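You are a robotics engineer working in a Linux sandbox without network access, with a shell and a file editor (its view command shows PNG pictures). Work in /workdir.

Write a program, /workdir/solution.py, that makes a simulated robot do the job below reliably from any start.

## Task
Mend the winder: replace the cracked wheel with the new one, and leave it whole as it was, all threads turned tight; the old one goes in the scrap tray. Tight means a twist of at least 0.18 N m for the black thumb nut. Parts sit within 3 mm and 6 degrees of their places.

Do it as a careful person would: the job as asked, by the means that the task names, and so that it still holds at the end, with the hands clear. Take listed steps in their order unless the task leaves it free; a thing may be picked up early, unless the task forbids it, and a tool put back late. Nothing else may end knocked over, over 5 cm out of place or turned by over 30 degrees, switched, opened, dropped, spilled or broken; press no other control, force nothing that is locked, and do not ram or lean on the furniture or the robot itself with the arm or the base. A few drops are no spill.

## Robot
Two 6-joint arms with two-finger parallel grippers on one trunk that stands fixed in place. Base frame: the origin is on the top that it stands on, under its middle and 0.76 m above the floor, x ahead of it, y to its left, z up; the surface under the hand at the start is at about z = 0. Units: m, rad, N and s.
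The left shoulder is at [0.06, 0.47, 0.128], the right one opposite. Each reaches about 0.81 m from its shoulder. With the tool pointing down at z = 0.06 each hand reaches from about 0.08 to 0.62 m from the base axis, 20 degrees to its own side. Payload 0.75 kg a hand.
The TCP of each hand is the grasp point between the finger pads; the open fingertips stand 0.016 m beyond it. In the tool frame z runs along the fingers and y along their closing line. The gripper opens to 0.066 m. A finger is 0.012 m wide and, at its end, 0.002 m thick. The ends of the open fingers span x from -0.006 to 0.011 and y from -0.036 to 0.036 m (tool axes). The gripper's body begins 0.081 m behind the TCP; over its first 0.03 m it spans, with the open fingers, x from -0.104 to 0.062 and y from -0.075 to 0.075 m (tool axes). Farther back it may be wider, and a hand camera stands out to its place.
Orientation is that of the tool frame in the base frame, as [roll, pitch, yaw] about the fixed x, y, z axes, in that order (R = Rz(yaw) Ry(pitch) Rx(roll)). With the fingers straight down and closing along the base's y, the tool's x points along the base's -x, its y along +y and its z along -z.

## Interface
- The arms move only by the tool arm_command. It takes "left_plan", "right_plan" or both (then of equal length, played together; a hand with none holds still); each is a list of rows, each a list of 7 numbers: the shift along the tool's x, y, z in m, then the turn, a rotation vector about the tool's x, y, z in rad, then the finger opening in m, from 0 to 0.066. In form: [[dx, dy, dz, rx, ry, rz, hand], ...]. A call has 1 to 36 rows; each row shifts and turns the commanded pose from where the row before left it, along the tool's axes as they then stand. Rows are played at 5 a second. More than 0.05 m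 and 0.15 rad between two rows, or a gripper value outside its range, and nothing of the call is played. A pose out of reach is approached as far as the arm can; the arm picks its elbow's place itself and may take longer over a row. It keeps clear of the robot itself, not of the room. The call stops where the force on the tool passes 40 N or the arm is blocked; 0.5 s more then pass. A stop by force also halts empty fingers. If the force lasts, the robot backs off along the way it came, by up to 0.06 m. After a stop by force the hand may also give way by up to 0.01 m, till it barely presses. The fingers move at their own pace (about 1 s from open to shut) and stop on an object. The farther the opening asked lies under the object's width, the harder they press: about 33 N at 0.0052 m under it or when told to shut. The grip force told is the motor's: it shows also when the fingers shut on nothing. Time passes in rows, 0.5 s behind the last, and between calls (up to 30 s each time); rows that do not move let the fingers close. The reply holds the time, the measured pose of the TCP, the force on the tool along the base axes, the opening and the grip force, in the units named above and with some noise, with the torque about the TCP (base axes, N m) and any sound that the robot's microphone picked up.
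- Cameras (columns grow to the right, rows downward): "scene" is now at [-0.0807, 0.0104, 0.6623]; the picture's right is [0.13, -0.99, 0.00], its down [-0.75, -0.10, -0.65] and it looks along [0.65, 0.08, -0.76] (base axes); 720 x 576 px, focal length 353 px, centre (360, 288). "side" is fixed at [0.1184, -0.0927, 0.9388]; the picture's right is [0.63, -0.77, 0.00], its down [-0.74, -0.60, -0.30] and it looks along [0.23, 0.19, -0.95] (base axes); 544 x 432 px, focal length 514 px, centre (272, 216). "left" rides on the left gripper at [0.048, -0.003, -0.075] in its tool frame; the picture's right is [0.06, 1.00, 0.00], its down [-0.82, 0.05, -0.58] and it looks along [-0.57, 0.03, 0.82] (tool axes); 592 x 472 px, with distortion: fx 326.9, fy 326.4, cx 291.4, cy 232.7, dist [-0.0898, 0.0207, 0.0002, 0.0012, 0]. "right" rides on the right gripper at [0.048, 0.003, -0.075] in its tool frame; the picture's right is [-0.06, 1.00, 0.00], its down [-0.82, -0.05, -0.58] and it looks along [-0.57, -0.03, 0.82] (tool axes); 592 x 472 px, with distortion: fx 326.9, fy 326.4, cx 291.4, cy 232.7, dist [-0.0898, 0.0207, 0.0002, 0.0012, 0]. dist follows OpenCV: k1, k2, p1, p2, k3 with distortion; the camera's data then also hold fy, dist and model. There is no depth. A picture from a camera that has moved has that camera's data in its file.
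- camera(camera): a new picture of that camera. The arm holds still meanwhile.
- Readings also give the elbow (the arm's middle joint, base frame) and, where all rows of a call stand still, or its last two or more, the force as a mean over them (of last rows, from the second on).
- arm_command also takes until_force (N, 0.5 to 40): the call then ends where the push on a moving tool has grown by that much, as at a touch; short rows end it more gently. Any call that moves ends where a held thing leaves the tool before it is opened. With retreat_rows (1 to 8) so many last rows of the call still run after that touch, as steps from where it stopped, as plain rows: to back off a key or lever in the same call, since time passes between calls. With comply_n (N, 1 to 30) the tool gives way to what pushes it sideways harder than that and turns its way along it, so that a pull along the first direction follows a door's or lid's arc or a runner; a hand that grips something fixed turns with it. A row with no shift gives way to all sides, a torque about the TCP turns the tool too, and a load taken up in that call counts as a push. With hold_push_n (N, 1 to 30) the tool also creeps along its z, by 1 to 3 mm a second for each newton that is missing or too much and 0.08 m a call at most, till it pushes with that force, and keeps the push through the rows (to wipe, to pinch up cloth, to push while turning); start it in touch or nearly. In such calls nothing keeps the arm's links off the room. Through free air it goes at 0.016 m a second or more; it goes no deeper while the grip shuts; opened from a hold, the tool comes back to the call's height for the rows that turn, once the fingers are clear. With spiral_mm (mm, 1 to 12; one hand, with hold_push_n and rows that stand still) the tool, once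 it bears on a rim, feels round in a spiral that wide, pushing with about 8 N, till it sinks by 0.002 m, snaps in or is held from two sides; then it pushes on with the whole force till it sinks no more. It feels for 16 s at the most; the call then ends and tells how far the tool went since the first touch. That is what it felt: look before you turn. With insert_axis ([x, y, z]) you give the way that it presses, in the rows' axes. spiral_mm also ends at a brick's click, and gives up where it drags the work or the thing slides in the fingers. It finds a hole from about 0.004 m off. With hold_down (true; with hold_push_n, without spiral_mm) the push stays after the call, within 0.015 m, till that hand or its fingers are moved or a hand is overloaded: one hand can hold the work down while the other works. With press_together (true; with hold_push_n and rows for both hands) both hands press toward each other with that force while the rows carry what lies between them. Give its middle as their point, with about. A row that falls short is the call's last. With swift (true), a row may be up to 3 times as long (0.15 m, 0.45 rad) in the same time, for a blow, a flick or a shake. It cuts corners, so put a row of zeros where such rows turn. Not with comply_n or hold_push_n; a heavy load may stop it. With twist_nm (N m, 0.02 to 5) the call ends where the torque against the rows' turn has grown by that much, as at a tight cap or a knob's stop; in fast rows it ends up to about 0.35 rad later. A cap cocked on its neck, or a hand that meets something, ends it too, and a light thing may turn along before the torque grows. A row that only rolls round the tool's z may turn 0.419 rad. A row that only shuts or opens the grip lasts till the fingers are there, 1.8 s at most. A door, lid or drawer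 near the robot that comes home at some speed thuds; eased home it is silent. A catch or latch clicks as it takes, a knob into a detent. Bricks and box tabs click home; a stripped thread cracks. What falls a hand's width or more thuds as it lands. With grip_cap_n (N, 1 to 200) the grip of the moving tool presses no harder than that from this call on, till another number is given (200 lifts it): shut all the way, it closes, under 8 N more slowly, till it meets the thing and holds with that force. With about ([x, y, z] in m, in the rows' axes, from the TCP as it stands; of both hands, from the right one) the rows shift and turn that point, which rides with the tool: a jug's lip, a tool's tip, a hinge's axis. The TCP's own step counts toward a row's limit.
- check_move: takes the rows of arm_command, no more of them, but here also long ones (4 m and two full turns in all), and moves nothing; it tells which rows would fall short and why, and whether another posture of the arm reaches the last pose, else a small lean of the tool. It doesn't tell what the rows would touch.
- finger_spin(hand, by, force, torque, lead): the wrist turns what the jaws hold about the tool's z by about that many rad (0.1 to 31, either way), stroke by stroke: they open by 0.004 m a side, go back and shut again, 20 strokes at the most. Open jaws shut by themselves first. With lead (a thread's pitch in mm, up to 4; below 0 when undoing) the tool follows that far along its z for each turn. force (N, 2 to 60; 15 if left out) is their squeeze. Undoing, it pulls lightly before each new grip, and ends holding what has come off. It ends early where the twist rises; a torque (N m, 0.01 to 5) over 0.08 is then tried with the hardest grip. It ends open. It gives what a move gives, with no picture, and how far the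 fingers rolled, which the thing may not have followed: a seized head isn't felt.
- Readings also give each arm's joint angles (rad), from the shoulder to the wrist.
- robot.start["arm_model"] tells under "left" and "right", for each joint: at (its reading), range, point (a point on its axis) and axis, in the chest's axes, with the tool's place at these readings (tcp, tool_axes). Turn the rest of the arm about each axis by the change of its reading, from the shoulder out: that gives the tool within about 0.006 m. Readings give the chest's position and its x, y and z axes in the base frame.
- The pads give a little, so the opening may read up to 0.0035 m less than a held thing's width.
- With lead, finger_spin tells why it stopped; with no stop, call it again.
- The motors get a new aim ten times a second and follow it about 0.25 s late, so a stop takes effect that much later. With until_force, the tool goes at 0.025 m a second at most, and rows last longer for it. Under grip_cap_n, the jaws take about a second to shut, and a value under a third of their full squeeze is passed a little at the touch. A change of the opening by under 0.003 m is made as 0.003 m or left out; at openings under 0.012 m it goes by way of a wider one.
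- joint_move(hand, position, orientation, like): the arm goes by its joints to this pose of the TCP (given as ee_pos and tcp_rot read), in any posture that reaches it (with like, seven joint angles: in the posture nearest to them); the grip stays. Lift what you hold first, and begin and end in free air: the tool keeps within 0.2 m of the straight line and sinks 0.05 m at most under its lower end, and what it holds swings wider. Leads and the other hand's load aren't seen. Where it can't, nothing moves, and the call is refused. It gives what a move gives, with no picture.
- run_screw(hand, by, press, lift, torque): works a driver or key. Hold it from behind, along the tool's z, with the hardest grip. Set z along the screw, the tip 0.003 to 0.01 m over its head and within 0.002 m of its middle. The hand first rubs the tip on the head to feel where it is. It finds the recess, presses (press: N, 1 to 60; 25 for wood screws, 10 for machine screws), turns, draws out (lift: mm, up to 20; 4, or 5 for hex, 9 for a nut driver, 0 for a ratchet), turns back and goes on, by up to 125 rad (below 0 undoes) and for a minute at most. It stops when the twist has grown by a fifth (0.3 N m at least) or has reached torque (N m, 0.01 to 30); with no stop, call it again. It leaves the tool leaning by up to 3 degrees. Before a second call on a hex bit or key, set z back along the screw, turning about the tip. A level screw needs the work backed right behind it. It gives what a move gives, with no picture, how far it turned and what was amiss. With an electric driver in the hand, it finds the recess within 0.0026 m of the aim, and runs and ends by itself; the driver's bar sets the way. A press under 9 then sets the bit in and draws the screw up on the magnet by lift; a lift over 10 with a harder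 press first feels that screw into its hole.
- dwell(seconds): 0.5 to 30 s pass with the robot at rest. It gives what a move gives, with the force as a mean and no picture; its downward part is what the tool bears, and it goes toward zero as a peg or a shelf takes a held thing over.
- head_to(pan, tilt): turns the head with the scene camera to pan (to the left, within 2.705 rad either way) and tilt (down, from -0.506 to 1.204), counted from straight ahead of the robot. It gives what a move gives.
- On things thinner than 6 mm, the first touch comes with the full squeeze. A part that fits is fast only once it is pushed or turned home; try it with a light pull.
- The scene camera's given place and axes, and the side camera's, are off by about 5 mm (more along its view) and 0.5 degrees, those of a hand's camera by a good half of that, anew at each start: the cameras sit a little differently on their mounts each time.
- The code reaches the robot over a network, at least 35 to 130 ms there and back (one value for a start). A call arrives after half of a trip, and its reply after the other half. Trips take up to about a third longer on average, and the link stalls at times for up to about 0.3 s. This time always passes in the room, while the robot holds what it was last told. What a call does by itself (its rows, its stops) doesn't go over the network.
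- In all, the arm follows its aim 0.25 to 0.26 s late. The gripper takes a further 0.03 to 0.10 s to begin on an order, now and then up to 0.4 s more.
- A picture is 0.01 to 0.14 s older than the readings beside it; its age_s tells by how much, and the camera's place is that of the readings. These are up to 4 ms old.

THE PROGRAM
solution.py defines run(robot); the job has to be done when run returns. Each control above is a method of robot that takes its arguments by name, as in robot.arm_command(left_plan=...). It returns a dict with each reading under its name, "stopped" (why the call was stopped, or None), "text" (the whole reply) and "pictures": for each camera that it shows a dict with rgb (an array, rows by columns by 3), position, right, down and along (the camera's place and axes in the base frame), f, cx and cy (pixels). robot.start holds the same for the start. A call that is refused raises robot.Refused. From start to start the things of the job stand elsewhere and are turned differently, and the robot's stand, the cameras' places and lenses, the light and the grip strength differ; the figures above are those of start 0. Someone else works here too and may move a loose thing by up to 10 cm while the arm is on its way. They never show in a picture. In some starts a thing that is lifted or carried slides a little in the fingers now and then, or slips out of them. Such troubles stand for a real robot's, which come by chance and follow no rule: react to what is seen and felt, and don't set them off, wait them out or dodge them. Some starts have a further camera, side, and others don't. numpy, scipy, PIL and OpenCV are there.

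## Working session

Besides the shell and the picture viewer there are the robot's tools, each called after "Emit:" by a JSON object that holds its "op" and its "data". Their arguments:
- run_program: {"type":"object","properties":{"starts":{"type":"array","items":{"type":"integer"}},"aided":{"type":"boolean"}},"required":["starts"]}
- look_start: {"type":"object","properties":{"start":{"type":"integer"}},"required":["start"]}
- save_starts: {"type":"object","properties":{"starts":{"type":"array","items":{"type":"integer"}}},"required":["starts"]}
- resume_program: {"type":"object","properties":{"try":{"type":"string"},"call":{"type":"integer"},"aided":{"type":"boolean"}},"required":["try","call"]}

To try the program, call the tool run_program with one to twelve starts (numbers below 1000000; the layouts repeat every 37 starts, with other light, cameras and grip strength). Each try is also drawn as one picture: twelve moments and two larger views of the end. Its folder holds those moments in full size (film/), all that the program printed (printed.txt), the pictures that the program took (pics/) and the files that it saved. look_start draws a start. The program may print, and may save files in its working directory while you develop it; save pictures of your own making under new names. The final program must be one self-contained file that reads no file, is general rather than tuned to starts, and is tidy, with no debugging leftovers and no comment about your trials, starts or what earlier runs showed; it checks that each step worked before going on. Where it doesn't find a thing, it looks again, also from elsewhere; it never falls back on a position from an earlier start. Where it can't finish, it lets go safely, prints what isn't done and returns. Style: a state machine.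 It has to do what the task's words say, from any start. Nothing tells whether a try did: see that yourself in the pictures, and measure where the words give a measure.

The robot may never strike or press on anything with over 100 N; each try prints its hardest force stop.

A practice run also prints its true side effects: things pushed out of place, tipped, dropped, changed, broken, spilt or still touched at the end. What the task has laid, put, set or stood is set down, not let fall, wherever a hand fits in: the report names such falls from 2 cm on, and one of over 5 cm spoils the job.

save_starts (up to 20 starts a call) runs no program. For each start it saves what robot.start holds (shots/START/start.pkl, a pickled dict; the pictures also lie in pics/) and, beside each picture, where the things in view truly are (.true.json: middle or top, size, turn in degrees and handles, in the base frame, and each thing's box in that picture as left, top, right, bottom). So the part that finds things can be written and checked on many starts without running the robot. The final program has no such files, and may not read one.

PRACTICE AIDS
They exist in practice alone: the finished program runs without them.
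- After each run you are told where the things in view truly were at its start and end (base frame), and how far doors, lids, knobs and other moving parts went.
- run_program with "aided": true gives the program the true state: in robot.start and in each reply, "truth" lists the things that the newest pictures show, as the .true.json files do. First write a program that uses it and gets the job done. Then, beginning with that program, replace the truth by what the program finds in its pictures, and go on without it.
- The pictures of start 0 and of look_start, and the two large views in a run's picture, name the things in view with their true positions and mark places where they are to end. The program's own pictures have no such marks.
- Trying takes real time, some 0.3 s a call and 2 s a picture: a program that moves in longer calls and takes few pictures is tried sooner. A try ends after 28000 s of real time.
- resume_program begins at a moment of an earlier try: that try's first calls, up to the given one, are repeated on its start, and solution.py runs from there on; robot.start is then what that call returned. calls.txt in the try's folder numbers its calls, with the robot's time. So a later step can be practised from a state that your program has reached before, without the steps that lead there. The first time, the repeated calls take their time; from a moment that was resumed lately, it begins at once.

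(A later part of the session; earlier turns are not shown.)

```bash
cd /workdir; ls; ls dev src; wc -l src/*; cp -r src dev/src_v4 2>/dev/null; cat dev/drop.py; cat dev/mk1.sh; cat dev/tail1.py
```

```text
dev
pics
runs
shots
solution.py
src
start0
dev:
a.png
an1.py
an2.py
an3.py
an4.py
an5.py
an6.py
b.png
ba.py
calls.py
common.py
drop.py
e1.py
e10.py
e11.py
e2.py
e3.py
e4.py
e5.py
e6.py
e7.py
e8.py
e9.py
e_job_old.py
fake.py
fing.py
fits.pkl
follow.pkl
followJ.pkl
grid.py
lib0.py
look0.py
m1.png
mk.sh
mk1.sh
mont.py
odd.py
par.json
rises.py
rows.pkl
rp.py
sights.pkl
solution_v3_build.py
src_v1
src_v2
src_v3
t1.py
t10.py
t11.py
t12.py
t13.py
t14.py
t15.py
t16.py
t17.py
t18.py
t19.py
t2.py
t20.py
t21.py
t22.py
t23.py
t24.py
t3.py
t4.py
t5.py
t6.py
t7.py
t8.py
t9.py
tab.py
tail0.py
tail1.py
tail1_v3.py
vis.py

src:
a_geom.py
b_model.py
c_vision.py
d_arm.py
e_parts.py
f_bench.py
g_hands.py
h_job.py
   85 src/a_geom.py
   91 src/b_model.py
  309 src/c_vision.py
  352 src/d_arm.py
   78 src/e_parts.py
  297 src/f_bench.py
  320 src/g_hands.py
  198 src/h_job.py
 1730 total

SETBACKS=100
NDROPS=10
class Drops:
    n=0; rng=None; dead=set(); fails=0
def fit_wheel(self):
    D=Drops
    if D.rng is None: D.rng=np.random.default_rng(int(abs(R.start['left_ee_pos'][0]*1e4))+int(abs(R.start['right_ee_pos'][1]*1e4))+SEED)
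    D.fails=0
    note('STANDING',[(p.name,show(p.place),p.seated) for p in self.parts[1:]])
    pool=[p for p in [self.nuts[0],self.bridge,self.new,self.nuts[1]] if p.name not in D.dead and not p.seated and p.name in KINDS]
    if D.n>=NDROPS or not pool: return 'withdraw'
    part=pool[D.n%len(pool)]; D.n+=1
    u=D.rng.uniform(0,0.8); xy=part.seat[:2,3]+u*(part.place[:2,3]-part.seat[:2,3])+D.rng.normal(0,5,2)
    self.fetch(part,part.seat); arm=part.arm
    self.travel(arm,part.tool_at(level(*xy,0,yaw_of(part.pose())+D.rng.uniform(-.8,.8)*(not part.round))))
    if LEAN: arm.move(raised(arm.tool()@pose(turn=(0,D.rng.choice([-.5,.5]),0)),15))
    note('DROP',part.name,show(part.pose()))
    arm.grip(part.opening); arm.grip(0)
    raise Trouble('dropped '+part.name)
Job.fit_wheel=fit_wheel
_retr=Hands.retrieve
def retrieve(self,part):
    try: _retr(self,part)
    except Trouble:
        Drops.fails+=1
        if Drops.fails>=3: Drops.dead.add(part.name); Drops.fails=0; note('DEAD',part.name)
        raise
Hands.retrieve=retrieve
_awk=Bench.awkward
Bench.awkward=lambda s,p: p.name not in Drops.dead and _awk(s,p)
_hunt=Hands.hunt
def hunt(self,part):
    try: _hunt(self,part)
    except Trouble:
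        Drops.dead.add(part.name); part.put(level(500,500,0)); note('DEAD',part.name); raise
    key=part.name.split()[-1]
    for n,k,r in R.log[::-1][:8]:
        t=[x for x in r.get('truth',[]) if part.name in str(x.get('name')) or (key in('nut','bridge') and key in str(x.get('name')))] if isinstance(r,dict) else []
        w=[x for x in r.get('truth',[]) if 'spindle' in str(x.get('name'))] if isinstance(r,dict) else []
        if t and w:
            o=np.array(w[0]['centre'])*1000-(0,-33,46)
            note('TRUTH',part.name,'found middle',apply(part.place,(0,0,part.points[:,2].max()/2)),'true',[(np.array(x['centre'])*1000-o,x.get('tilt')) for x in t]); break
Hands.hunt=hunt
KINDS=('far nut','near nut','bridge','new wheel'); SEED=0; LEAN=False
#!/bin/bash
# mk1.sh [checkpoint.pkl] [extra.py]: traced build
cd /workdir
cat src/[a-z]_*.py dev/tail1.py > solution.py
[ -n "$1" ] && echo "CP='$(base64 -w0 $1)'" >> solution.py
[ -n "$2" ] && cat $2 >> solution.py
python3 -c "exec(open('/workdir/solution.py').read())" && echo built


import pickle, io, base64
np.set_printoptions(precision=1, suppress=True, linewidth=200)
CP = None
TR = []
class Rec:
    def __init__(s, robot): s.r=robot; s.start=robot.start; s.Refused=robot.Refused; s.log=[]; s.n0=0; s.t=0; s.depth=0
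    def __getattr__(s, n):
        def f(**k):
            try: r=getattr(s.r,n)(**k)
            except s.Refused as e:
                s.log.append((n,k,str(e))); note('REFUSED',n,e); raise
            s.t=r.get('t',s.t)
            s.log.append((n,k,{**r,'pictures':{c:{**p,'rgb':cv2.imencode('.png',p['rgb'])[1] if not isinstance(s.r,Replay) else None} for c,p in r.get('pictures',{}).items()}}))
            extra=[l for l in r['text'].split('\n') if n!="camera" and "joints allow" not in l and "stops so far" not in l and not l.startswith(('left_','right_','chest','head','t:'))]
            if r['stopped'] or extra: note('!!',n,r['stopped'],extra)
            return r
        return f
    def n(s): return s.n0+len(s.log)
    def dump(s,name,obj):
        class P(pickle.Pickler):
            def persistent_id(p,o):
                if o is s: return 'ROBOT'
                if isinstance(o,type) and globals().get(o.__name__) is o and o.__module__==Rec.__module__: return o.__name__
                if isinstance(o,list):
                    for k in ('NUT','BRIDGE','TRAY','TRAY_SHELL','WINDER','BOARD'):
                        if globals().get(k) is o: return k
                return None
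        if not isinstance(s.r,Replay):
            with open(f'cp_{s.n():03d}_{name}.pkl','wb') as f: P(f).dump((s.n(),name,obj))
    def load(s,data):
        class U(pickle.Unpickler):
            def persistent_load(u,k): return s if k=='ROBOT' else globals()[k]
        s.n0,name,obj=U(io.BytesIO(base64.b64decode(data))).load(); return name,obj
class Replay:
    class Refused(Exception): pass
    class End(BaseException): pass
    def __init__(s,path): s.start,s.log,s.cp=pickle.load(open(path,'rb')); s.i=0
    def __getattr__(s,n):
        def f(**k):
            if s.i>=len(s.log) or s.log[s.i][0]!=n: raise Replay.End()
            r=s.log[s.i][2]; s.i+=1
            if isinstance(r,str): raise s.Refused(r)
            return {**r,'pictures':{c:{**p,'rgb':cv2.imdecode(p['rgb'],1)} for c,p in r['pictures'].items()}}
        return f
def note(*a):
    TR.append(f'{R.n():4d} {R.t:5.0f} '+' '*R.depth+' '.join(str(x) for x in a))
def show(x):
    if isinstance(x,np.floating): x=float(x)
    if isinstance(x,Part): return x.name
    if isinstance(x,Arm): return x.side
    if isinstance(x,np.ndarray) and x.shape==(4,4): return f'{x[:3,3]}/{yaw_of(x):.2f}'+(f'/t{math.degrees(tilt_of(x)):.0f}' if tilt_of(x)>0.01 else '')
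    if isinstance(x,float): return f'{x:.2f}'
    if isinstance(x,(View,list,tuple,np.ndarray)): return ''
    return str(x)
def traced(cls,name,after=None,before=True):
    f=getattr(cls,name)
    def g(self,*a,**k):
        n0=R.n()
        if before: note(name,*map(show,a)); R.depth+=1
        try: r=f(self,*a,**k)
        except Trouble as e:
            if not getattr(e,'told',0): note('TROUBLE in',name,e); e.told=1
            raise
        finally: R.depth-=before
        if after:
            t=after(self,r,R.n()-n0,*a)
            if t: note(name+':',t)
        return r
    setattr(cls,name,g)
def where(a): 
    T=a.tool(); return f'tip {apply(T,TIPS)} yaw {yaw_of(T):.2f} tilt {180-math.degrees(tilt_of(T)):.1f} gap {a.gap:.1f}'
LAST=[]
_fit=Fit.__init__
def fit_init(self,*a,**k): _fit(self,*a,**k); LAST.append(self)
Fit.__init__=fit_init
def fits():
    t=' '.join(f'{f.share:.2f}/{f.count}' for f in LAST); LAST.clear(); return t
_look=Bench.look
VIEWS={}
def look(self,arm):
    LAST.clear(); before=arm.tool()
    try: v=_look(self,arm)
    except Trouble: note('look failed',fits()); raise
    p=self.carried(arm)
    note('look',fits(),'jump',arm.tool()[:3,3]-before[:3,3],where(arm),*([] if not p else ['held',p.held[:3,3]-(2,0,TIP+p.grip),np.degrees(turn_of(p.held@DOWN))]))
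    if isinstance(R.r,Replay): v.scenery=self.scenery(); VIEWS[R.n()]=v
    return v
Bench.look=look
traced(Bench,'sight',lambda s,r,n,v,p,g,*a:f'{p.name} {fits()} {show(r.pose)} from {show(g)}',False)
traced(Bench,'sight_fingers',lambda s,r,n,arm,*a:f'{arm.side} {arm.fingers_known} {fits()} {arm.errors[arm.MOUNT][:3]}',False)
traced(Bench,'candidates',lambda s,r,n,v,p,*a:f'{p.name} {[show(x) for x in r]}',False)
traced(Bench,'overview',lambda s,r,n:fits()+' '+(show(r.place@inv(r.eye)) if r else 'none'),False)
traced(Bench,'free_places',lambda s,r,n,*a:f'{len(r)} '+show(r[0]),False)
def located(s,r,n,views,p,c):
    k=len(views)+1; rows=[(sum(2*f.count-f.total for f in LAST[i+1:i+k]),i) for i in range(0,len(LAST),k)]
    t=' | '.join(f'{sc} {show(LAST[i].pose)} '+','.join(f'{f.count}/{f.total}' for f in LAST[i+1:i+k]) for sc,i in sorted(rows)[::-1][:3]); LAST.clear()
    return f'{p.name} round {np.array(c)} -> {show(r)} :: {t}'
traced(Bench,'locate',located,False)
traced(Bench,'best_reach',lambda s,r,n,arm,p,o:f'{arm.side} {len(o)} options, least {min([x[0] for x in o]+[99]):.2f} -> '+' '.join(show(x) for x in r),False)
for m in HAND_METHODS if 'HAND_METHODS' in globals() else ('calibrate','rest','approach','carry_off','set_down','slip_on','slide_home','check_seat','unscrew','screw_down','let_go','hunt','retrieve','lay_down'):
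    if hasattr(Hands,m): traced(Hands,m)
traced(Hands,'close',lambda s,r,n,arm,*a:where(arm)+f' roll {arm.roll():.2f} M {arm.twist():.2f}',False)
traced(Arm,'twist',lambda s,r,n:(f'{r:.2f} roll {s.roll():.2f} '+where(s)) if r>0.1 else None,False)
traced(Arm,'line_up',lambda s,r,n,g,p,h,*a:f'{n} calls miss {s.miss(g,p)} h {s.height(p)-apply(g,p)[2]:.1f}',False)
traced(Arm,'sink',lambda s,r,n,p,z,*a:f'to {z:.1f} at {apply(s.tool(),p)}',False)
traced(Arm,'rub',lambda s,r,n,p,t,rad:f'{rad} at {apply(s.tool(),p)}',False)
def state(name):
    f=getattr(Job,name)
    def g(self):
        R.dump(name,self); note('=====',name); return f(self)
    g.__name__=name
    setattr(Job,name,g)
for m in ('survey','undo_nuts','lift_bridge','scrap_wheel','fit_wheel','fit_bridge','screw_nuts','search','tidy','withdraw','recover','give_up'):
    if hasattr(Job,m): state(m)
_run=run
def run(robot):
    global R
    R=Rec(robot)
    try:
        cp=robot.cp if isinstance(robot,Replay) else CP
        if cp:
            name,job=R.load(cp); job.run(name)
        else: _run(R)
    finally:
        if not isinstance(robot,Replay):
            open('trace.txt','w').write('\n'.join(TR)+'\n')
            pickle.dump((robot.start,R.log,CP),open('log.pkl','wb'))
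```

```bash
cd /workdir; cat src/a_geom.py src/b_model.py src/c_vision.py
```

```text
"""Replace the cracked wheel of the bobbin winder.

Lengths are millimetres. Places are kept in the winder's frame: the origin lies on the table
under the wheel's axle, x runs along the bridge, y toward the crank wheel and z up.
"""
import math
from copy import copy
from itertools import product

import cv2
import numpy as np
from numpy.linalg import inv, norm
from scipy.linalg import block_diag
from scipy.ndimage import gaussian_filter
from scipy.spatial.transform import Rotation


class Trouble(Exception):
    """A step did not work."""


# ---------------------------------------------------------------- poses

def pose(shift=(0, 0, 0), turn=(0, 0, 0)):
    T = np.eye(4)
    T[:3, :3] = cv2.Rodrigues(np.array(turn, float))[0]
    T[:3, 3] = shift
    return T


def turn_of(T):
    return Rotation.from_matrix(T[:3, :3]).as_rotvec()


def log(T):
    return np.r_[T[:3, 3], turn_of(T)]


def apply(T, points):
    return np.asarray(points, float) @ T[:3, :3].T + T[:3, 3]


def level(x, y, z, yaw=0.0):
    return pose((x, y, z), (0, 0, yaw))


def raised(T, by):
    return level(0, 0, by) @ T


def yaw_of(T):
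    return math.atan2(-T[0, 1], T[1, 1])


def tilt_of(T):
    return math.acos(np.clip(T[2, 2], -1, 1))


def upright(T):
    """T, with a slight tilt taken for none."""
    return level(*T[:3, 3], yaw_of(T)) if tilt_of(T) < ASKEW else T


def wrap(angle, period=2 * math.pi):
    return (angle + period / 2) % period - period / 2


def nearest_rotation(columns):
    U, _, V = np.linalg.svd(np.array(columns, float).T)
    return U @ V


def spread(*sigmas):
    return np.diag(np.hstack(sigmas).astype(float) ** 2)


def turned(doubt, T):
    """A pose's covariance, given along the outer axes, along those of T."""
    axes = np.kron(np.eye(2), T[:3, :3])
    return axes.T @ doubt @ axes


DOWN = np.diag([-1.0, 1.0, -1.0, 1.0])
ASKEW = 0.07


# ---------------------------------------------------------------- shapes

COLOURS = dict(green=(39, 74, 47), beige=(88, 86, 69), cream=(114, 115, 101), steel=(72, 78, 84),
               brass=(80, 58, 12), teal=(17, 78, 84), white=(140, 146, 146), black=(27, 29, 31),
               brown=(52, 38, 30), blue=(15, 36, 76), red=(92, 25, 18), wood=(78, 60, 40),
               table=(75, 66, 52))


class Solid:
    """An upright prism: a rectangle of half sides `half`, rounded out by r.

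    `glint` is how far a shining rim may shift its outline in a picture.
    """

    def __init__(self, colour, at, z, r, half=(0, 0), bevel=0.0, foot=0.0, glint=0.0, traced=True):
        self.name, self.colour, self.glint, self.traced = colour, COLOURS[colour], glint, traced
        self.at, self.z, self.r, self.half = at, z, r, half
        self.box = np.c_[at + np.outer((-1, 1), np.add(half, r)), z]
        angle = (np.arange(64) + 0.5) * math.pi / 32
        ring = np.c_[np.cos(angle), np.sin(angle)]
        rings = ((z[0], r - foot), (z[0] + foot, r), (z[1] - bevel, r), (z[1], r - bevel))
        self.points = np.vstack([np.c_[at + np.sign(ring) * half + radius * ring, np.full(64, h)]
                                 for h, radius in rings])

    def depth(self, origin, rays):
        """Where each ray first meets the solid (inf where it misses)."""
        ends = (self.box[:, None] - origin) / np.where(rays == 0, 1e-9, rays)
        near, far = ends.min(0).max(1), ends.max(0).min(1)
        t = np.linspace(near, far, 9)
        x, y = (np.maximum(np.abs(origin[i] + t * rays[:, i] - self.at[i]) - self.half[i], 0)
                for i in (0, 1))
        return np.where((x * x + y * y < self.r ** 2) & (t > 0) & (near < far), t, np.inf).min(0)

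    def distance(self, points):
        """How far each point lies beside the solid (inf for points above it)."""
        out = np.abs(points[..., :2] - self.at) - self.half
        beside = norm(np.maximum(out, 0), axis=-1) + np.minimum(out.max(-1), 0) - self.r
        return np.where(points[..., 2] < self.z[1], beside, np.inf)


O = (0, 0)
BOARD_Z = 9.0
STUD_X, STUD_TOP, AXLE_TOP = 41.0, 73.0, 59.0
BOARD = [Solid('beige', O, (0, BOARD_Z), 8, (116, 246), traced=False),
         *[Solid('wood', (90, y), (BOARD_Z, 23), 1, (18, 3), traced=False) for y in (-30, 30)],
         Solid('table', O, (-1, 0), 2000, traced=False)]
WINDER = [
    Solid('green', O, (13, 23.2), 19.2, (35.8, 90.8), bevel=3),
    Solid('cream', (0, 60.9), (24.7, 37.8), 40, bevel=1.2, foot=1.2),
    Solid('brown', (2, 91), (37, 67), 8, traced=False),
    Solid('brass', (0, -32.9), (26, 39.5), 12, bevel=1, traced=False),
    Solid('brass', (0, -32.9), (39, 50), 6, traced=False),
    Solid('teal', (0, -32.9), (50, 60.5), 10, traced=False),
    Solid('steel', (0, -32.9), (61, 62), 10.15),
    Solid('teal', (0, -88), (26, 64), 12.4, traced=False),
    Solid('white', (0, -88), (64.2, 65.75), 12.45),
    Solid('teal', (0, -88), (65.75, 65.85), 11),
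    Solid('white', (0, -88), (65.85, 65.95), 4.9),
    *[Solid('green', (x, 0), (23, 52), 7, traced=False) for x in (-STUD_X, STUD_X)],
    *[Solid('steel', (x, 0), (52, STUD_TOP), 3, traced=False) for x in (-STUD_X, STUD_X)],
    Solid('brass', O, (23, 26), 7, traced=False),
    Solid('steel', O, (26, AXLE_TOP), 3, traced=False)]
NUT = [Solid('black', O, (4.2, 14.2), 13.47, bevel=0.8), Solid('black', O, (0, 4.2), 7.5)]
BRIDGE = [Solid('steel', O, (0, 7.8), 9.9, (43.3, 0), bevel=0.5, glint=0.5),
          *[Solid('black', (x, 0), (7.8, 7.9), 4) for x in (-STUD_X, 0, STUD_X)]]
TRAY = [Solid('blue', O, (0, 22), 8, (47, 42))]
TRAY_SHELL = [Solid('blue', O, (0, 3), 8, (47, 42)),
              *[Solid('blue', (x, 0), (0, 22), 1.5, (0, 46)) for x in (-53.5, 53.5)],
              *[Solid('blue', (0, y), (0, 22), 1.5, (51, 0)) for y in (-48.5, 48.5)]]


def wheel(colour):
    return [Solid(colour, O, (0, 11), 20, bevel=2, foot=2), Solid('white', O, (11, 25), 9, bevel=0.5),
            Solid('black', O, (25, 25.1), 3.1)]


# One finger's outline toward the hand camera, in the tool frame, from the pad's plane outward.
FINGER = np.array([(19, 28, -39), (13.3, 14.9, -10), (7.94, 2.55, 17.3), (7.94, 0, 17.3),
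                   (-1.82, 0, 17.3), (-10.7, 2.2, -10), (-20, 4.5, -39)])
TIP = 16.5
TIPS = (0, 0, TIP)


def hand_hull(gap):
    """Points on both fingers and on the gripper's body, with a margin, in the tool frame."""
    fingers = [(x, side * (gap / 2 + out), TIP - h) for h in range(0, 80, 4) for side in (-1, 1)
               for x in np.linspace(-2 - 0.33 * h, 8 + 0.2 * h, 3) for out in (0, 2.55 + 0.45 * h)]
    body = [(x, y, z) for y in np.linspace(-75, 75, 11)
            for x, z in [(x, -74) for x in np.linspace(-108, 66, 12)] + [(-108, -95), (66, -95), (66, -115)]]
    return np.array(fingers + body)

# ---------------------------------------------------------------- pictures

class View:
    """A picture with its lens; `place` and `eye` are the camera's pose in the base's and the winder's frame."""

    def __init__(self, picture):
        self.rgb = picture['rgb'].astype(np.float32)
        self.f = np.array([picture['f'], picture.get('fy', picture['f'])])
        self.centre = np.array([picture['cx'], picture['cy']])
        self.dist = np.array(picture.get('dist', np.zeros(5)), float)
        self.place = pose(np.array(picture['position']) * 1000)
        self.place[:3, :3] = nearest_rotation([picture[k] for k in ('right', 'down', 'along')])
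        self.free, self.eye = np.ones(self.rgb.shape[:2], np.uint8), None

    def pixels(self, points):
        x, y = (points[:, :2] / np.maximum(points[:, 2:], 1e-3)).T
        k1, k2, p1, p2, k3 = self.dist
        r = np.minimum(x * x + y * y, 2.5)
        gain = 1 + r * (k1 + r * (k2 + r * k3))
        return np.c_[x * gain + 2 * p1 * x * y + p2 * (r + 2 * x * x),
                     y * gain + 2 * p2 * x * y + p1 * (r + 2 * y * y)] * self.f + self.centre

    def rays(self, pixels):
        rays = np.c_[(pixels - self.centre) / self.f, np.ones(len(pixels))]
        for _ in range(5):
            rays[:, :2] += (pixels - self.pixels(rays)) / self.f
        return rays

    def usable(self, pixels):
        height, width = self.free.shape
        u, v = np.moveaxis(np.round(pixels).astype(int), -1, 0)
        inside = (u >= 2) & (v >= 2) & (u < width - 2) & (v < height - 2)
        return inside & (self.free[np.clip(v, 0, height - 1), np.clip(u, 0, width - 1)] > 0)

    def colours(self, pixels, image=None):
        grid = pixels.reshape(len(pixels), -1, 2).astype(np.float32)
        out = cv2.remap(self.rgb if image is None else image, grid, None, cv2.INTER_LINEAR,
                        borderMode=cv2.BORDER_REPLICATE)
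        return out.reshape(pixels.shape[:-1] + (3,))

    def mask_fingers(self, tool, gap):
        """Leave the fingers out of all later searches; `tool` is their pose before the camera."""
        height, width = self.free.shape
        for side in (1, -1):
            rim = self.pixels(apply(tool, (FINGER[1:6] + (0, gap / 2, 0)) * (1, side, 1)))
            border = width * (0.5 + side)
            out, down = rim[0] - rim[1], rim[-1] - rim[-2]
            shoulder = rim[1] + out * (216 - rim[1, 1]) / out[1]
            polygon = [(border, 216), shoulder, *rim[1:], rim[-1] + down * height / down[1], (border, height)]
            cv2.fillPoly(self.free, [np.round(polygon).astype(np.int32)], 0)
        self.free = cv2.erode(self.free, np.ones((3, 3), np.uint8))


class Edges:
    """Points on a body's outline in a view, with their pixels, outward normals and expected colour step.

    `frame` takes the poses of the body into the camera's frame.
    """

    def __init__(self, view, frame, points, pixels, normals, steps, glints=0.0):
        self.view, self.frame, self.points, self.pixels, self.normals = view, frame, points, pixels, normals
        self.glints = np.broadcast_to(glints, len(points))
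        steps = steps - 0.8 * steps.mean(1, keepdims=True)
        self.steps = steps / norm(steps, axis=1, keepdims=True)

    def __len__(self):
        return len(self.points)

    def search(self, reach):
        """How far along each normal the step lies, and how strong it is."""
        along = np.arange(-reach - 3, reach + 3.01, 0.5)
        across = self.normals[:, ::-1] * (-1, 1)
        grid = (self.pixels[:, None, None] + along[:, None, None] * self.normals[:, None, None]
                + np.array([-1.5, 0, 1.5])[:, None] * across[:, None, None])
        profile = np.einsum('nsc,nc->ns', self.view.colours(grid).mean(2), self.steps)
        x = np.arange(-6, 7) / 2
        kernel = -x * np.exp(-x * x / 2)
        slope = np.lib.stride_tricks.sliding_window_view(profile, 13, axis=1) @ kernel
        slope *= self.view.usable(grid[:, 6:-6, 1]) * 2 / np.abs(kernel).sum()
        along = along[6:-6]
        best = (slope * np.exp(-0.3 * (along / reach) ** 2)).argmax(1)
        j = np.clip(best, 1, len(along) - 2)
        a, b, c = (slope[np.arange(len(j)), j + k] for k in (-1, 0, 1))
        return along[j] + np.clip((a - c) / np.minimum(a - 2 * b + c, -1e-6) / 4, -0.5, 0.5), b * (j == best)

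    def moved(self, T):
        """How far each point moves along its normal with the body at pose T, and the Jacobian of that."""
        T = self.frame @ T
        seen = apply(T, self.points)
        pixels = self.view.pixels(seen)
        slope = np.stack([((self.view.pixels(seen + 0.01 * axis) - pixels) * self.normals).sum(1) / 0.01
                          for axis in np.eye(3)], 1) @ T[:3, :3]
        return np.c_[((pixels - self.pixels) * self.normals).sum(1), slope, np.cross(self.points, slope), self.glints]


def trace(view, T, points, tangents):
    pixels = view.pixels(apply(T, points))
    way = view.pixels(apply(T, points + 0.01 * tangents / norm(tangents, axis=1, keepdims=True))) - pixels
    return pixels, way[:, ::-1] * (1, -1) / np.maximum(norm(way, axis=1, keepdims=True), 1e-9)


def outline(view, eye, solids, place, others, spacing):
    """The silhouette of `solids` at `place` that a camera at `eye` sees among (solids, place) pairs."""
    T = inv(eye) @ place
    owner, points, tangents = [np.zeros(0, int)], [np.zeros((0, 3))], [np.zeros((0, 3))]
    for k, solid in enumerate(solids):
        seen = apply(T, solid.points)
        if not solid.traced or seen[:, 2].min() < 10:
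            continue
        flat = seen[:, :2] / seen[:, 2:] * view.f
        a = cv2.convexHull(flat.astype(np.float32), returnPoints=False)[:, 0]
        b = np.roll(a, -1)
        length = np.r_[0, np.cumsum(norm(flat[b] - flat[a], axis=1))]
        count = int(np.clip(length[-1] / spacing, 12, 400))
        at = (np.arange(count) + 0.5) * length[-1] / count
        i = np.searchsorted(length, at) - 1
        way = solid.points[b[i]] - solid.points[a[i]]
        owner.append(np.full(count, k))
        points.append(solid.points[a[i]] + way * ((at - length[i]) / np.diff(length)[i])[:, None])
        tangents.append(way)
    owner, points, tangents = np.hstack(owner), np.vstack(points), np.vstack(tangents)
    pixels, normals = trace(view, T, points, tangents)
    seen = apply(T, points)
    keep = (view.usable(pixels + 3 * normals) & view.usable(pixels - 3 * normals)
            & (np.abs(seen[:, :2]).max(1) < 1.3 * seen[:, 2]))
    owner, points, pixels, normals, depth = (v[keep] for v in (owner, points, pixels, normals, seen[:, 2]))
    n = np.arange(len(owner))
    rays = view.rays(np.vstack([pixels - 2 * normals, pixels + 3 * normals]))
    hits, colours = [], []
    for group, at in [(solids, place), *others]:
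        camera = inv(at) @ eye
        hits += [solid.depth(camera[:3, 3], rays @ camera[:3, :3].T) for solid in group]
        colours += [solid.colour for solid in group]
    hits = np.array(hits)
    hits[owner, n] = np.minimum(hits[owner, n], depth + 0.5)
    hits[owner, n + len(n)] = np.inf
    inner, outer = hits.argmin(0).reshape(2, -1)
    behind = hits.min(0)[len(n):]
    steps = np.array(colours, float)[inner] - np.array(colours, float)[outer]
    keep = (inner == owner) & np.isfinite(behind) & (behind > depth - 2.5) & (np.abs(steps).max(1) > 15)
    glints = np.array([solid.glint for solid in solids])[owner] * view.f[0] / depth
    return Edges(view, inv(eye), *(v[keep] for v in (points, pixels, normals, steps, glints)))


def finger_edges(view, T, gap):
    """The outline of the fingers, with the tool at pose T before the camera."""
    points, tangents = [], []
    for side in (1, -1):
        rim = (FINGER + (0, gap / 2, 0)) * (1, side, 1)
        for k, first, count in ((1, 0.3, 20), (3, 0.2, 8), (4, 0.1, 14)):
            way = rim[k + 1] - rim[k]
            points.append(rim[k] + np.linspace(first, 0.85, count)[:, None] * way)
            tangents.append(np.tile(-side * way, (count, 1)))
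    points = np.vstack(points)
    return Edges(view, np.eye(4), points, *trace(view, T, points, np.vstack(tangents)), -np.ones((len(points), 3)))


class Fit:
    """A body's pose, drawn from a guess onto the edges in one or more pictures.

    `count` of the `total` points of its outlines were found there, which is their `share`.
    """

    def __init__(self, outlines, guess, doubt, reaches, start=None):
        self.pose, self.doubt = guess if start is None else start, doubt
        prior, glint = block_diag(inv(doubt), 1), 0.0
        for reach in reaches:
            self.edges = [edges for edges in outlines(self.pose) if len(edges)]
            self.total, self.count, self.share = sum(map(len, self.edges)), 0, 0.0
            if self.total < 10:
                return
            offset, strength = np.hstack([edges.search(reach) for edges in self.edges])
            trust = np.clip(strength / 6, 0, 1) ** 2 * (strength > 2) / 1.5 ** 2
            for k in range(6):
                moved = np.vstack([edges.moved(self.pose) for edges in self.edges])
                J = moved[:, 1:]
                miss = offset - moved[:, 0] - glint * J[:, 6]
                weight = trust / (1 + (miss / max(0.8, reach * 0.65 ** k)) ** 2) ** 2
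                left = inv(J.T @ (J * weight[:, None]) + prior)
                step = left @ (J.T @ (weight * miss) + prior @ np.r_[log(inv(self.pose) @ guess), -glint])
                self.pose, self.doubt, glint = self.pose @ pose(step[:3], step[3:6]), left[:6, :6], glint + step[6]
            self.good = (np.abs(miss) < 1.2 + J[:, 6]) & (strength > 2)
            self.count, self.share = int(self.good.sum()), self.good.mean()


def best_fit(fits):
    return max(fits, key=lambda fit: fit.count)


def rough_poses(edges, guess, doubt, count=4):
    """The poses round `guess` that lay its edges best onto the picture, from a coarse search."""
    if len(edges) < 10:
        return [guess]
    view, root = edges.view, np.linalg.cholesky(doubt)
    moves = np.stack([view.pixels(apply(edges.frame @ guess @ pose(way[:3], way[3:]), edges.points)) - edges.pixels
                      for way in root.T / 1000], -1) * 1000
    _, sizes, ways = np.linalg.svd(moves.reshape(-1, 6) / math.sqrt(len(edges)), full_matrices=False)
    steps = [np.arange(-n, n + 1) * 5.0 for n in np.minimum(0.7 * sizes[:3], (20, 20, 8)).astype(int)]
    cells = np.stack(np.meshgrid(*steps), -1).reshape(-1, 3)
    draws = cells / sizes[:3] @ ways[:3]
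    soft = cv2.GaussianBlur(view.rgb, (0, 0), 2.5)
    inner, outer = ((edges.pixels + k * edges.normals)[:, None] + draws @ moves.transpose(0, 2, 1) for k in (-5, 5))
    score = np.einsum('nsc,nc->ns', view.colours(inner, soft) - view.colours(outer, soft), edges.steps)
    score = (np.clip(score, -15, 15) * view.usable(inner) * view.usable(outer)).sum(0)
    poses = []
    for _ in range(count):
        best = score.argmax()
        poses.append(guess @ pose(*np.split(root @ draws[best], 2)))
        score[norm(cells - cells[best], axis=1) < 12] = -np.inf
    return poses


# Each colour's hue as log(red / green) and log(blue / green), and how far it may stray.
HUES = dict(green=(-0.62, -0.38, 0.25), red=(1.25, -0.28, 0.4), blue=(-0.72, 0.7, 0.35),
            brown=(0.36, -0.25, 0.14), beige=(0.04, -0.2, 0.12), steel=(-0.08, 0.07, 0.13),
            black=(-0.08, 0.07, 0.4))


class Chart:
    """A picture redrawn as seen from above round `centre`, on the plane at height z or on a stack of them."""
    CELL = 2.0

    def __init__(self, view, eye, centre, half, z):
        self.xy = self.grid(half) + centre[:2]
        self.cells = np.stack(np.broadcast_arrays(*self.xy.transpose(2, 0, 1), np.array(z)[..., None, None]), -1)
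        seen = apply(inv(eye), self.cells)
        pixels = view.pixels(seen.reshape(-1, 3)).reshape(seen[..., :2].shape)
        self.valid = (view.usable(pixels) & (np.abs(seen[..., :2]).max(-1) < 1.3 * seen[..., 2])).astype(np.float32)
        rgb = view.colours(pixels, cv2.GaussianBlur(view.rgb, (0, 0), 0.7)) + 1
        self.light = rgb.mean(-1)
        self.hue = np.log(rgb[..., ::2] / rgb[..., 1:2])
        self.board_light = np.median(self.light)

    def beside(self, solid, place):
        return solid.distance(apply(inv(place), np.dstack([self.xy, np.zeros(self.xy.shape[:2])])))

    def balance(self, place):
        """Judge hue and brightness against the work board, which lies at `place`."""
        board = (self.beside(BOARD[0], place) < 0) & (self.beside(WINDER[0], np.eye(4)) > 10) & (self.valid > 0)
        board &= norm(self.hue - HUES['beige'][:2], axis=-1) < 0.25
        if board.sum() > 300:
            self.hue -= np.median(self.hue[board], 0) - HUES['beige'][:2]
            self.board_light = np.median(self.light[board])
        return self

    def grid(self, half):
        steps = np.arange(-int(half / self.CELL), int(half / self.CELL) + 1) * self.CELL
        return np.stack(np.meshgrid(steps, steps, indexing='ij'), -1)

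    def likeness(self, colour, leeway=1.0):
        *hue, stray = HUES[colour]
        like = np.exp(-0.5 * (norm(self.hue - hue, axis=-1) / stray / leeway) ** 4)
        shade = self.light / self.board_light
        like *= np.clip((0.75 - shade) / 0.25 if colour == 'black' else (shade - 0.15) / 0.15, 0, 1)
        return (like * self.valid).astype(np.float32)

    def mean(self, image, mask):
        total, seen = (cv2.filter2D(v, -1, mask.astype(np.float32), borderType=cv2.BORDER_CONSTANT)
                       for v in (image, self.valid))
        return total / np.maximum(seen, 0.5 * mask.sum())

    def matches(self, solids, yaws, least=0.3):
        """The x, y and yaw of the best places for the first solid, with the second standing on it."""
        body = solids[0]
        like = self.likeness(body.name)
        cells = self.grid(body.r + norm(body.half) + 10)
        scores = []
        for yaw in yaws:
            points = np.dstack([cells @ level(0, 0, 0, yaw)[:2, :2], np.full(cells.shape[:2], body.z[1] - 0.01)])
            beside = body.distance(points)
            covered = np.any([solid.distance(points) < 0 for solid in solids[1:2]], 0)
            scores.append(self.mean(like, (beside < 0) & ~covered)
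                          - self.mean(like, ((beside > 1) & (beside < 9)) | covered))
        best, turn = np.max(scores, 0), np.argmax(scores, 0)
        found = []
        while best.max() > least and len(found) < 6:
            cell = np.unravel_index(best.argmax(), best.shape)
            found.append((*self.xy[cell], yaws[turn[cell]]))
            best[norm(self.xy - self.xy[cell], axis=2) < 1.5 * body.r + norm(body.half)] = 0
        return found


def carve(charts, body, attitudes):
    """The poses in which `body` best fills the space that has its colour in all these stacks of charts."""
    like = (sum(chart.likeness(body.name) for chart in charts) / np.maximum(sum(c.valid for c in charts), 2)) ** 2
    peaks = gaussian_filter(like, 2) - gaussian_filter(like, 7)
    pad = math.ceil(norm(body.box[1] + 8) / Chart.CELL)
    like = np.pad(gaussian_filter(like, 0.7), pad)
    middle = np.array([0, 0, np.mean(body.z)])
    points = np.random.default_rng(0).uniform(-1, 1, (3000, 3)) * (body.box[1] - middle + 8)
    out = np.maximum(body.distance(points * (1, 1, 0)), np.abs(points[:, 2]) - np.ptp(body.z) / 2)
    inner, outer = points[out < 0][:100], points[(out > 3) & (out < 8)][:100]
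    cells = np.argwhere(np.indices(peaks.shape).sum(0) % 3 == 0)
    cells = cells[np.argsort(-peaks[tuple(cells.T)])[:3000]]
    strides = np.array(like.strides) // like.itemsize

    def filled(T, points):
        offsets = np.round(apply(T, points) / Chart.CELL).astype(int) @ strides[[1, 2, 0]]
        return like.ravel()[((cells + pad) @ strides)[:, None] + offsets].mean(1)

    scores = np.array([filled(T, inner) - filled(T, outer) for T in attitudes])
    centres, poses = charts[0].cells[tuple(cells.T)], []
    for _ in range(3):
        here = norm(centres - centres[scores.max(0).argmax()], axis=1) < body.box[1, 0]
        near = np.where(here, scores, -np.inf)
        poses += [pose(centres[near[k].argmax()]) @ attitudes[k] @ pose(-middle) for k in np.argsort(-near.max(1))[:3]]
        scores[:, here] = -1
    return poses
```

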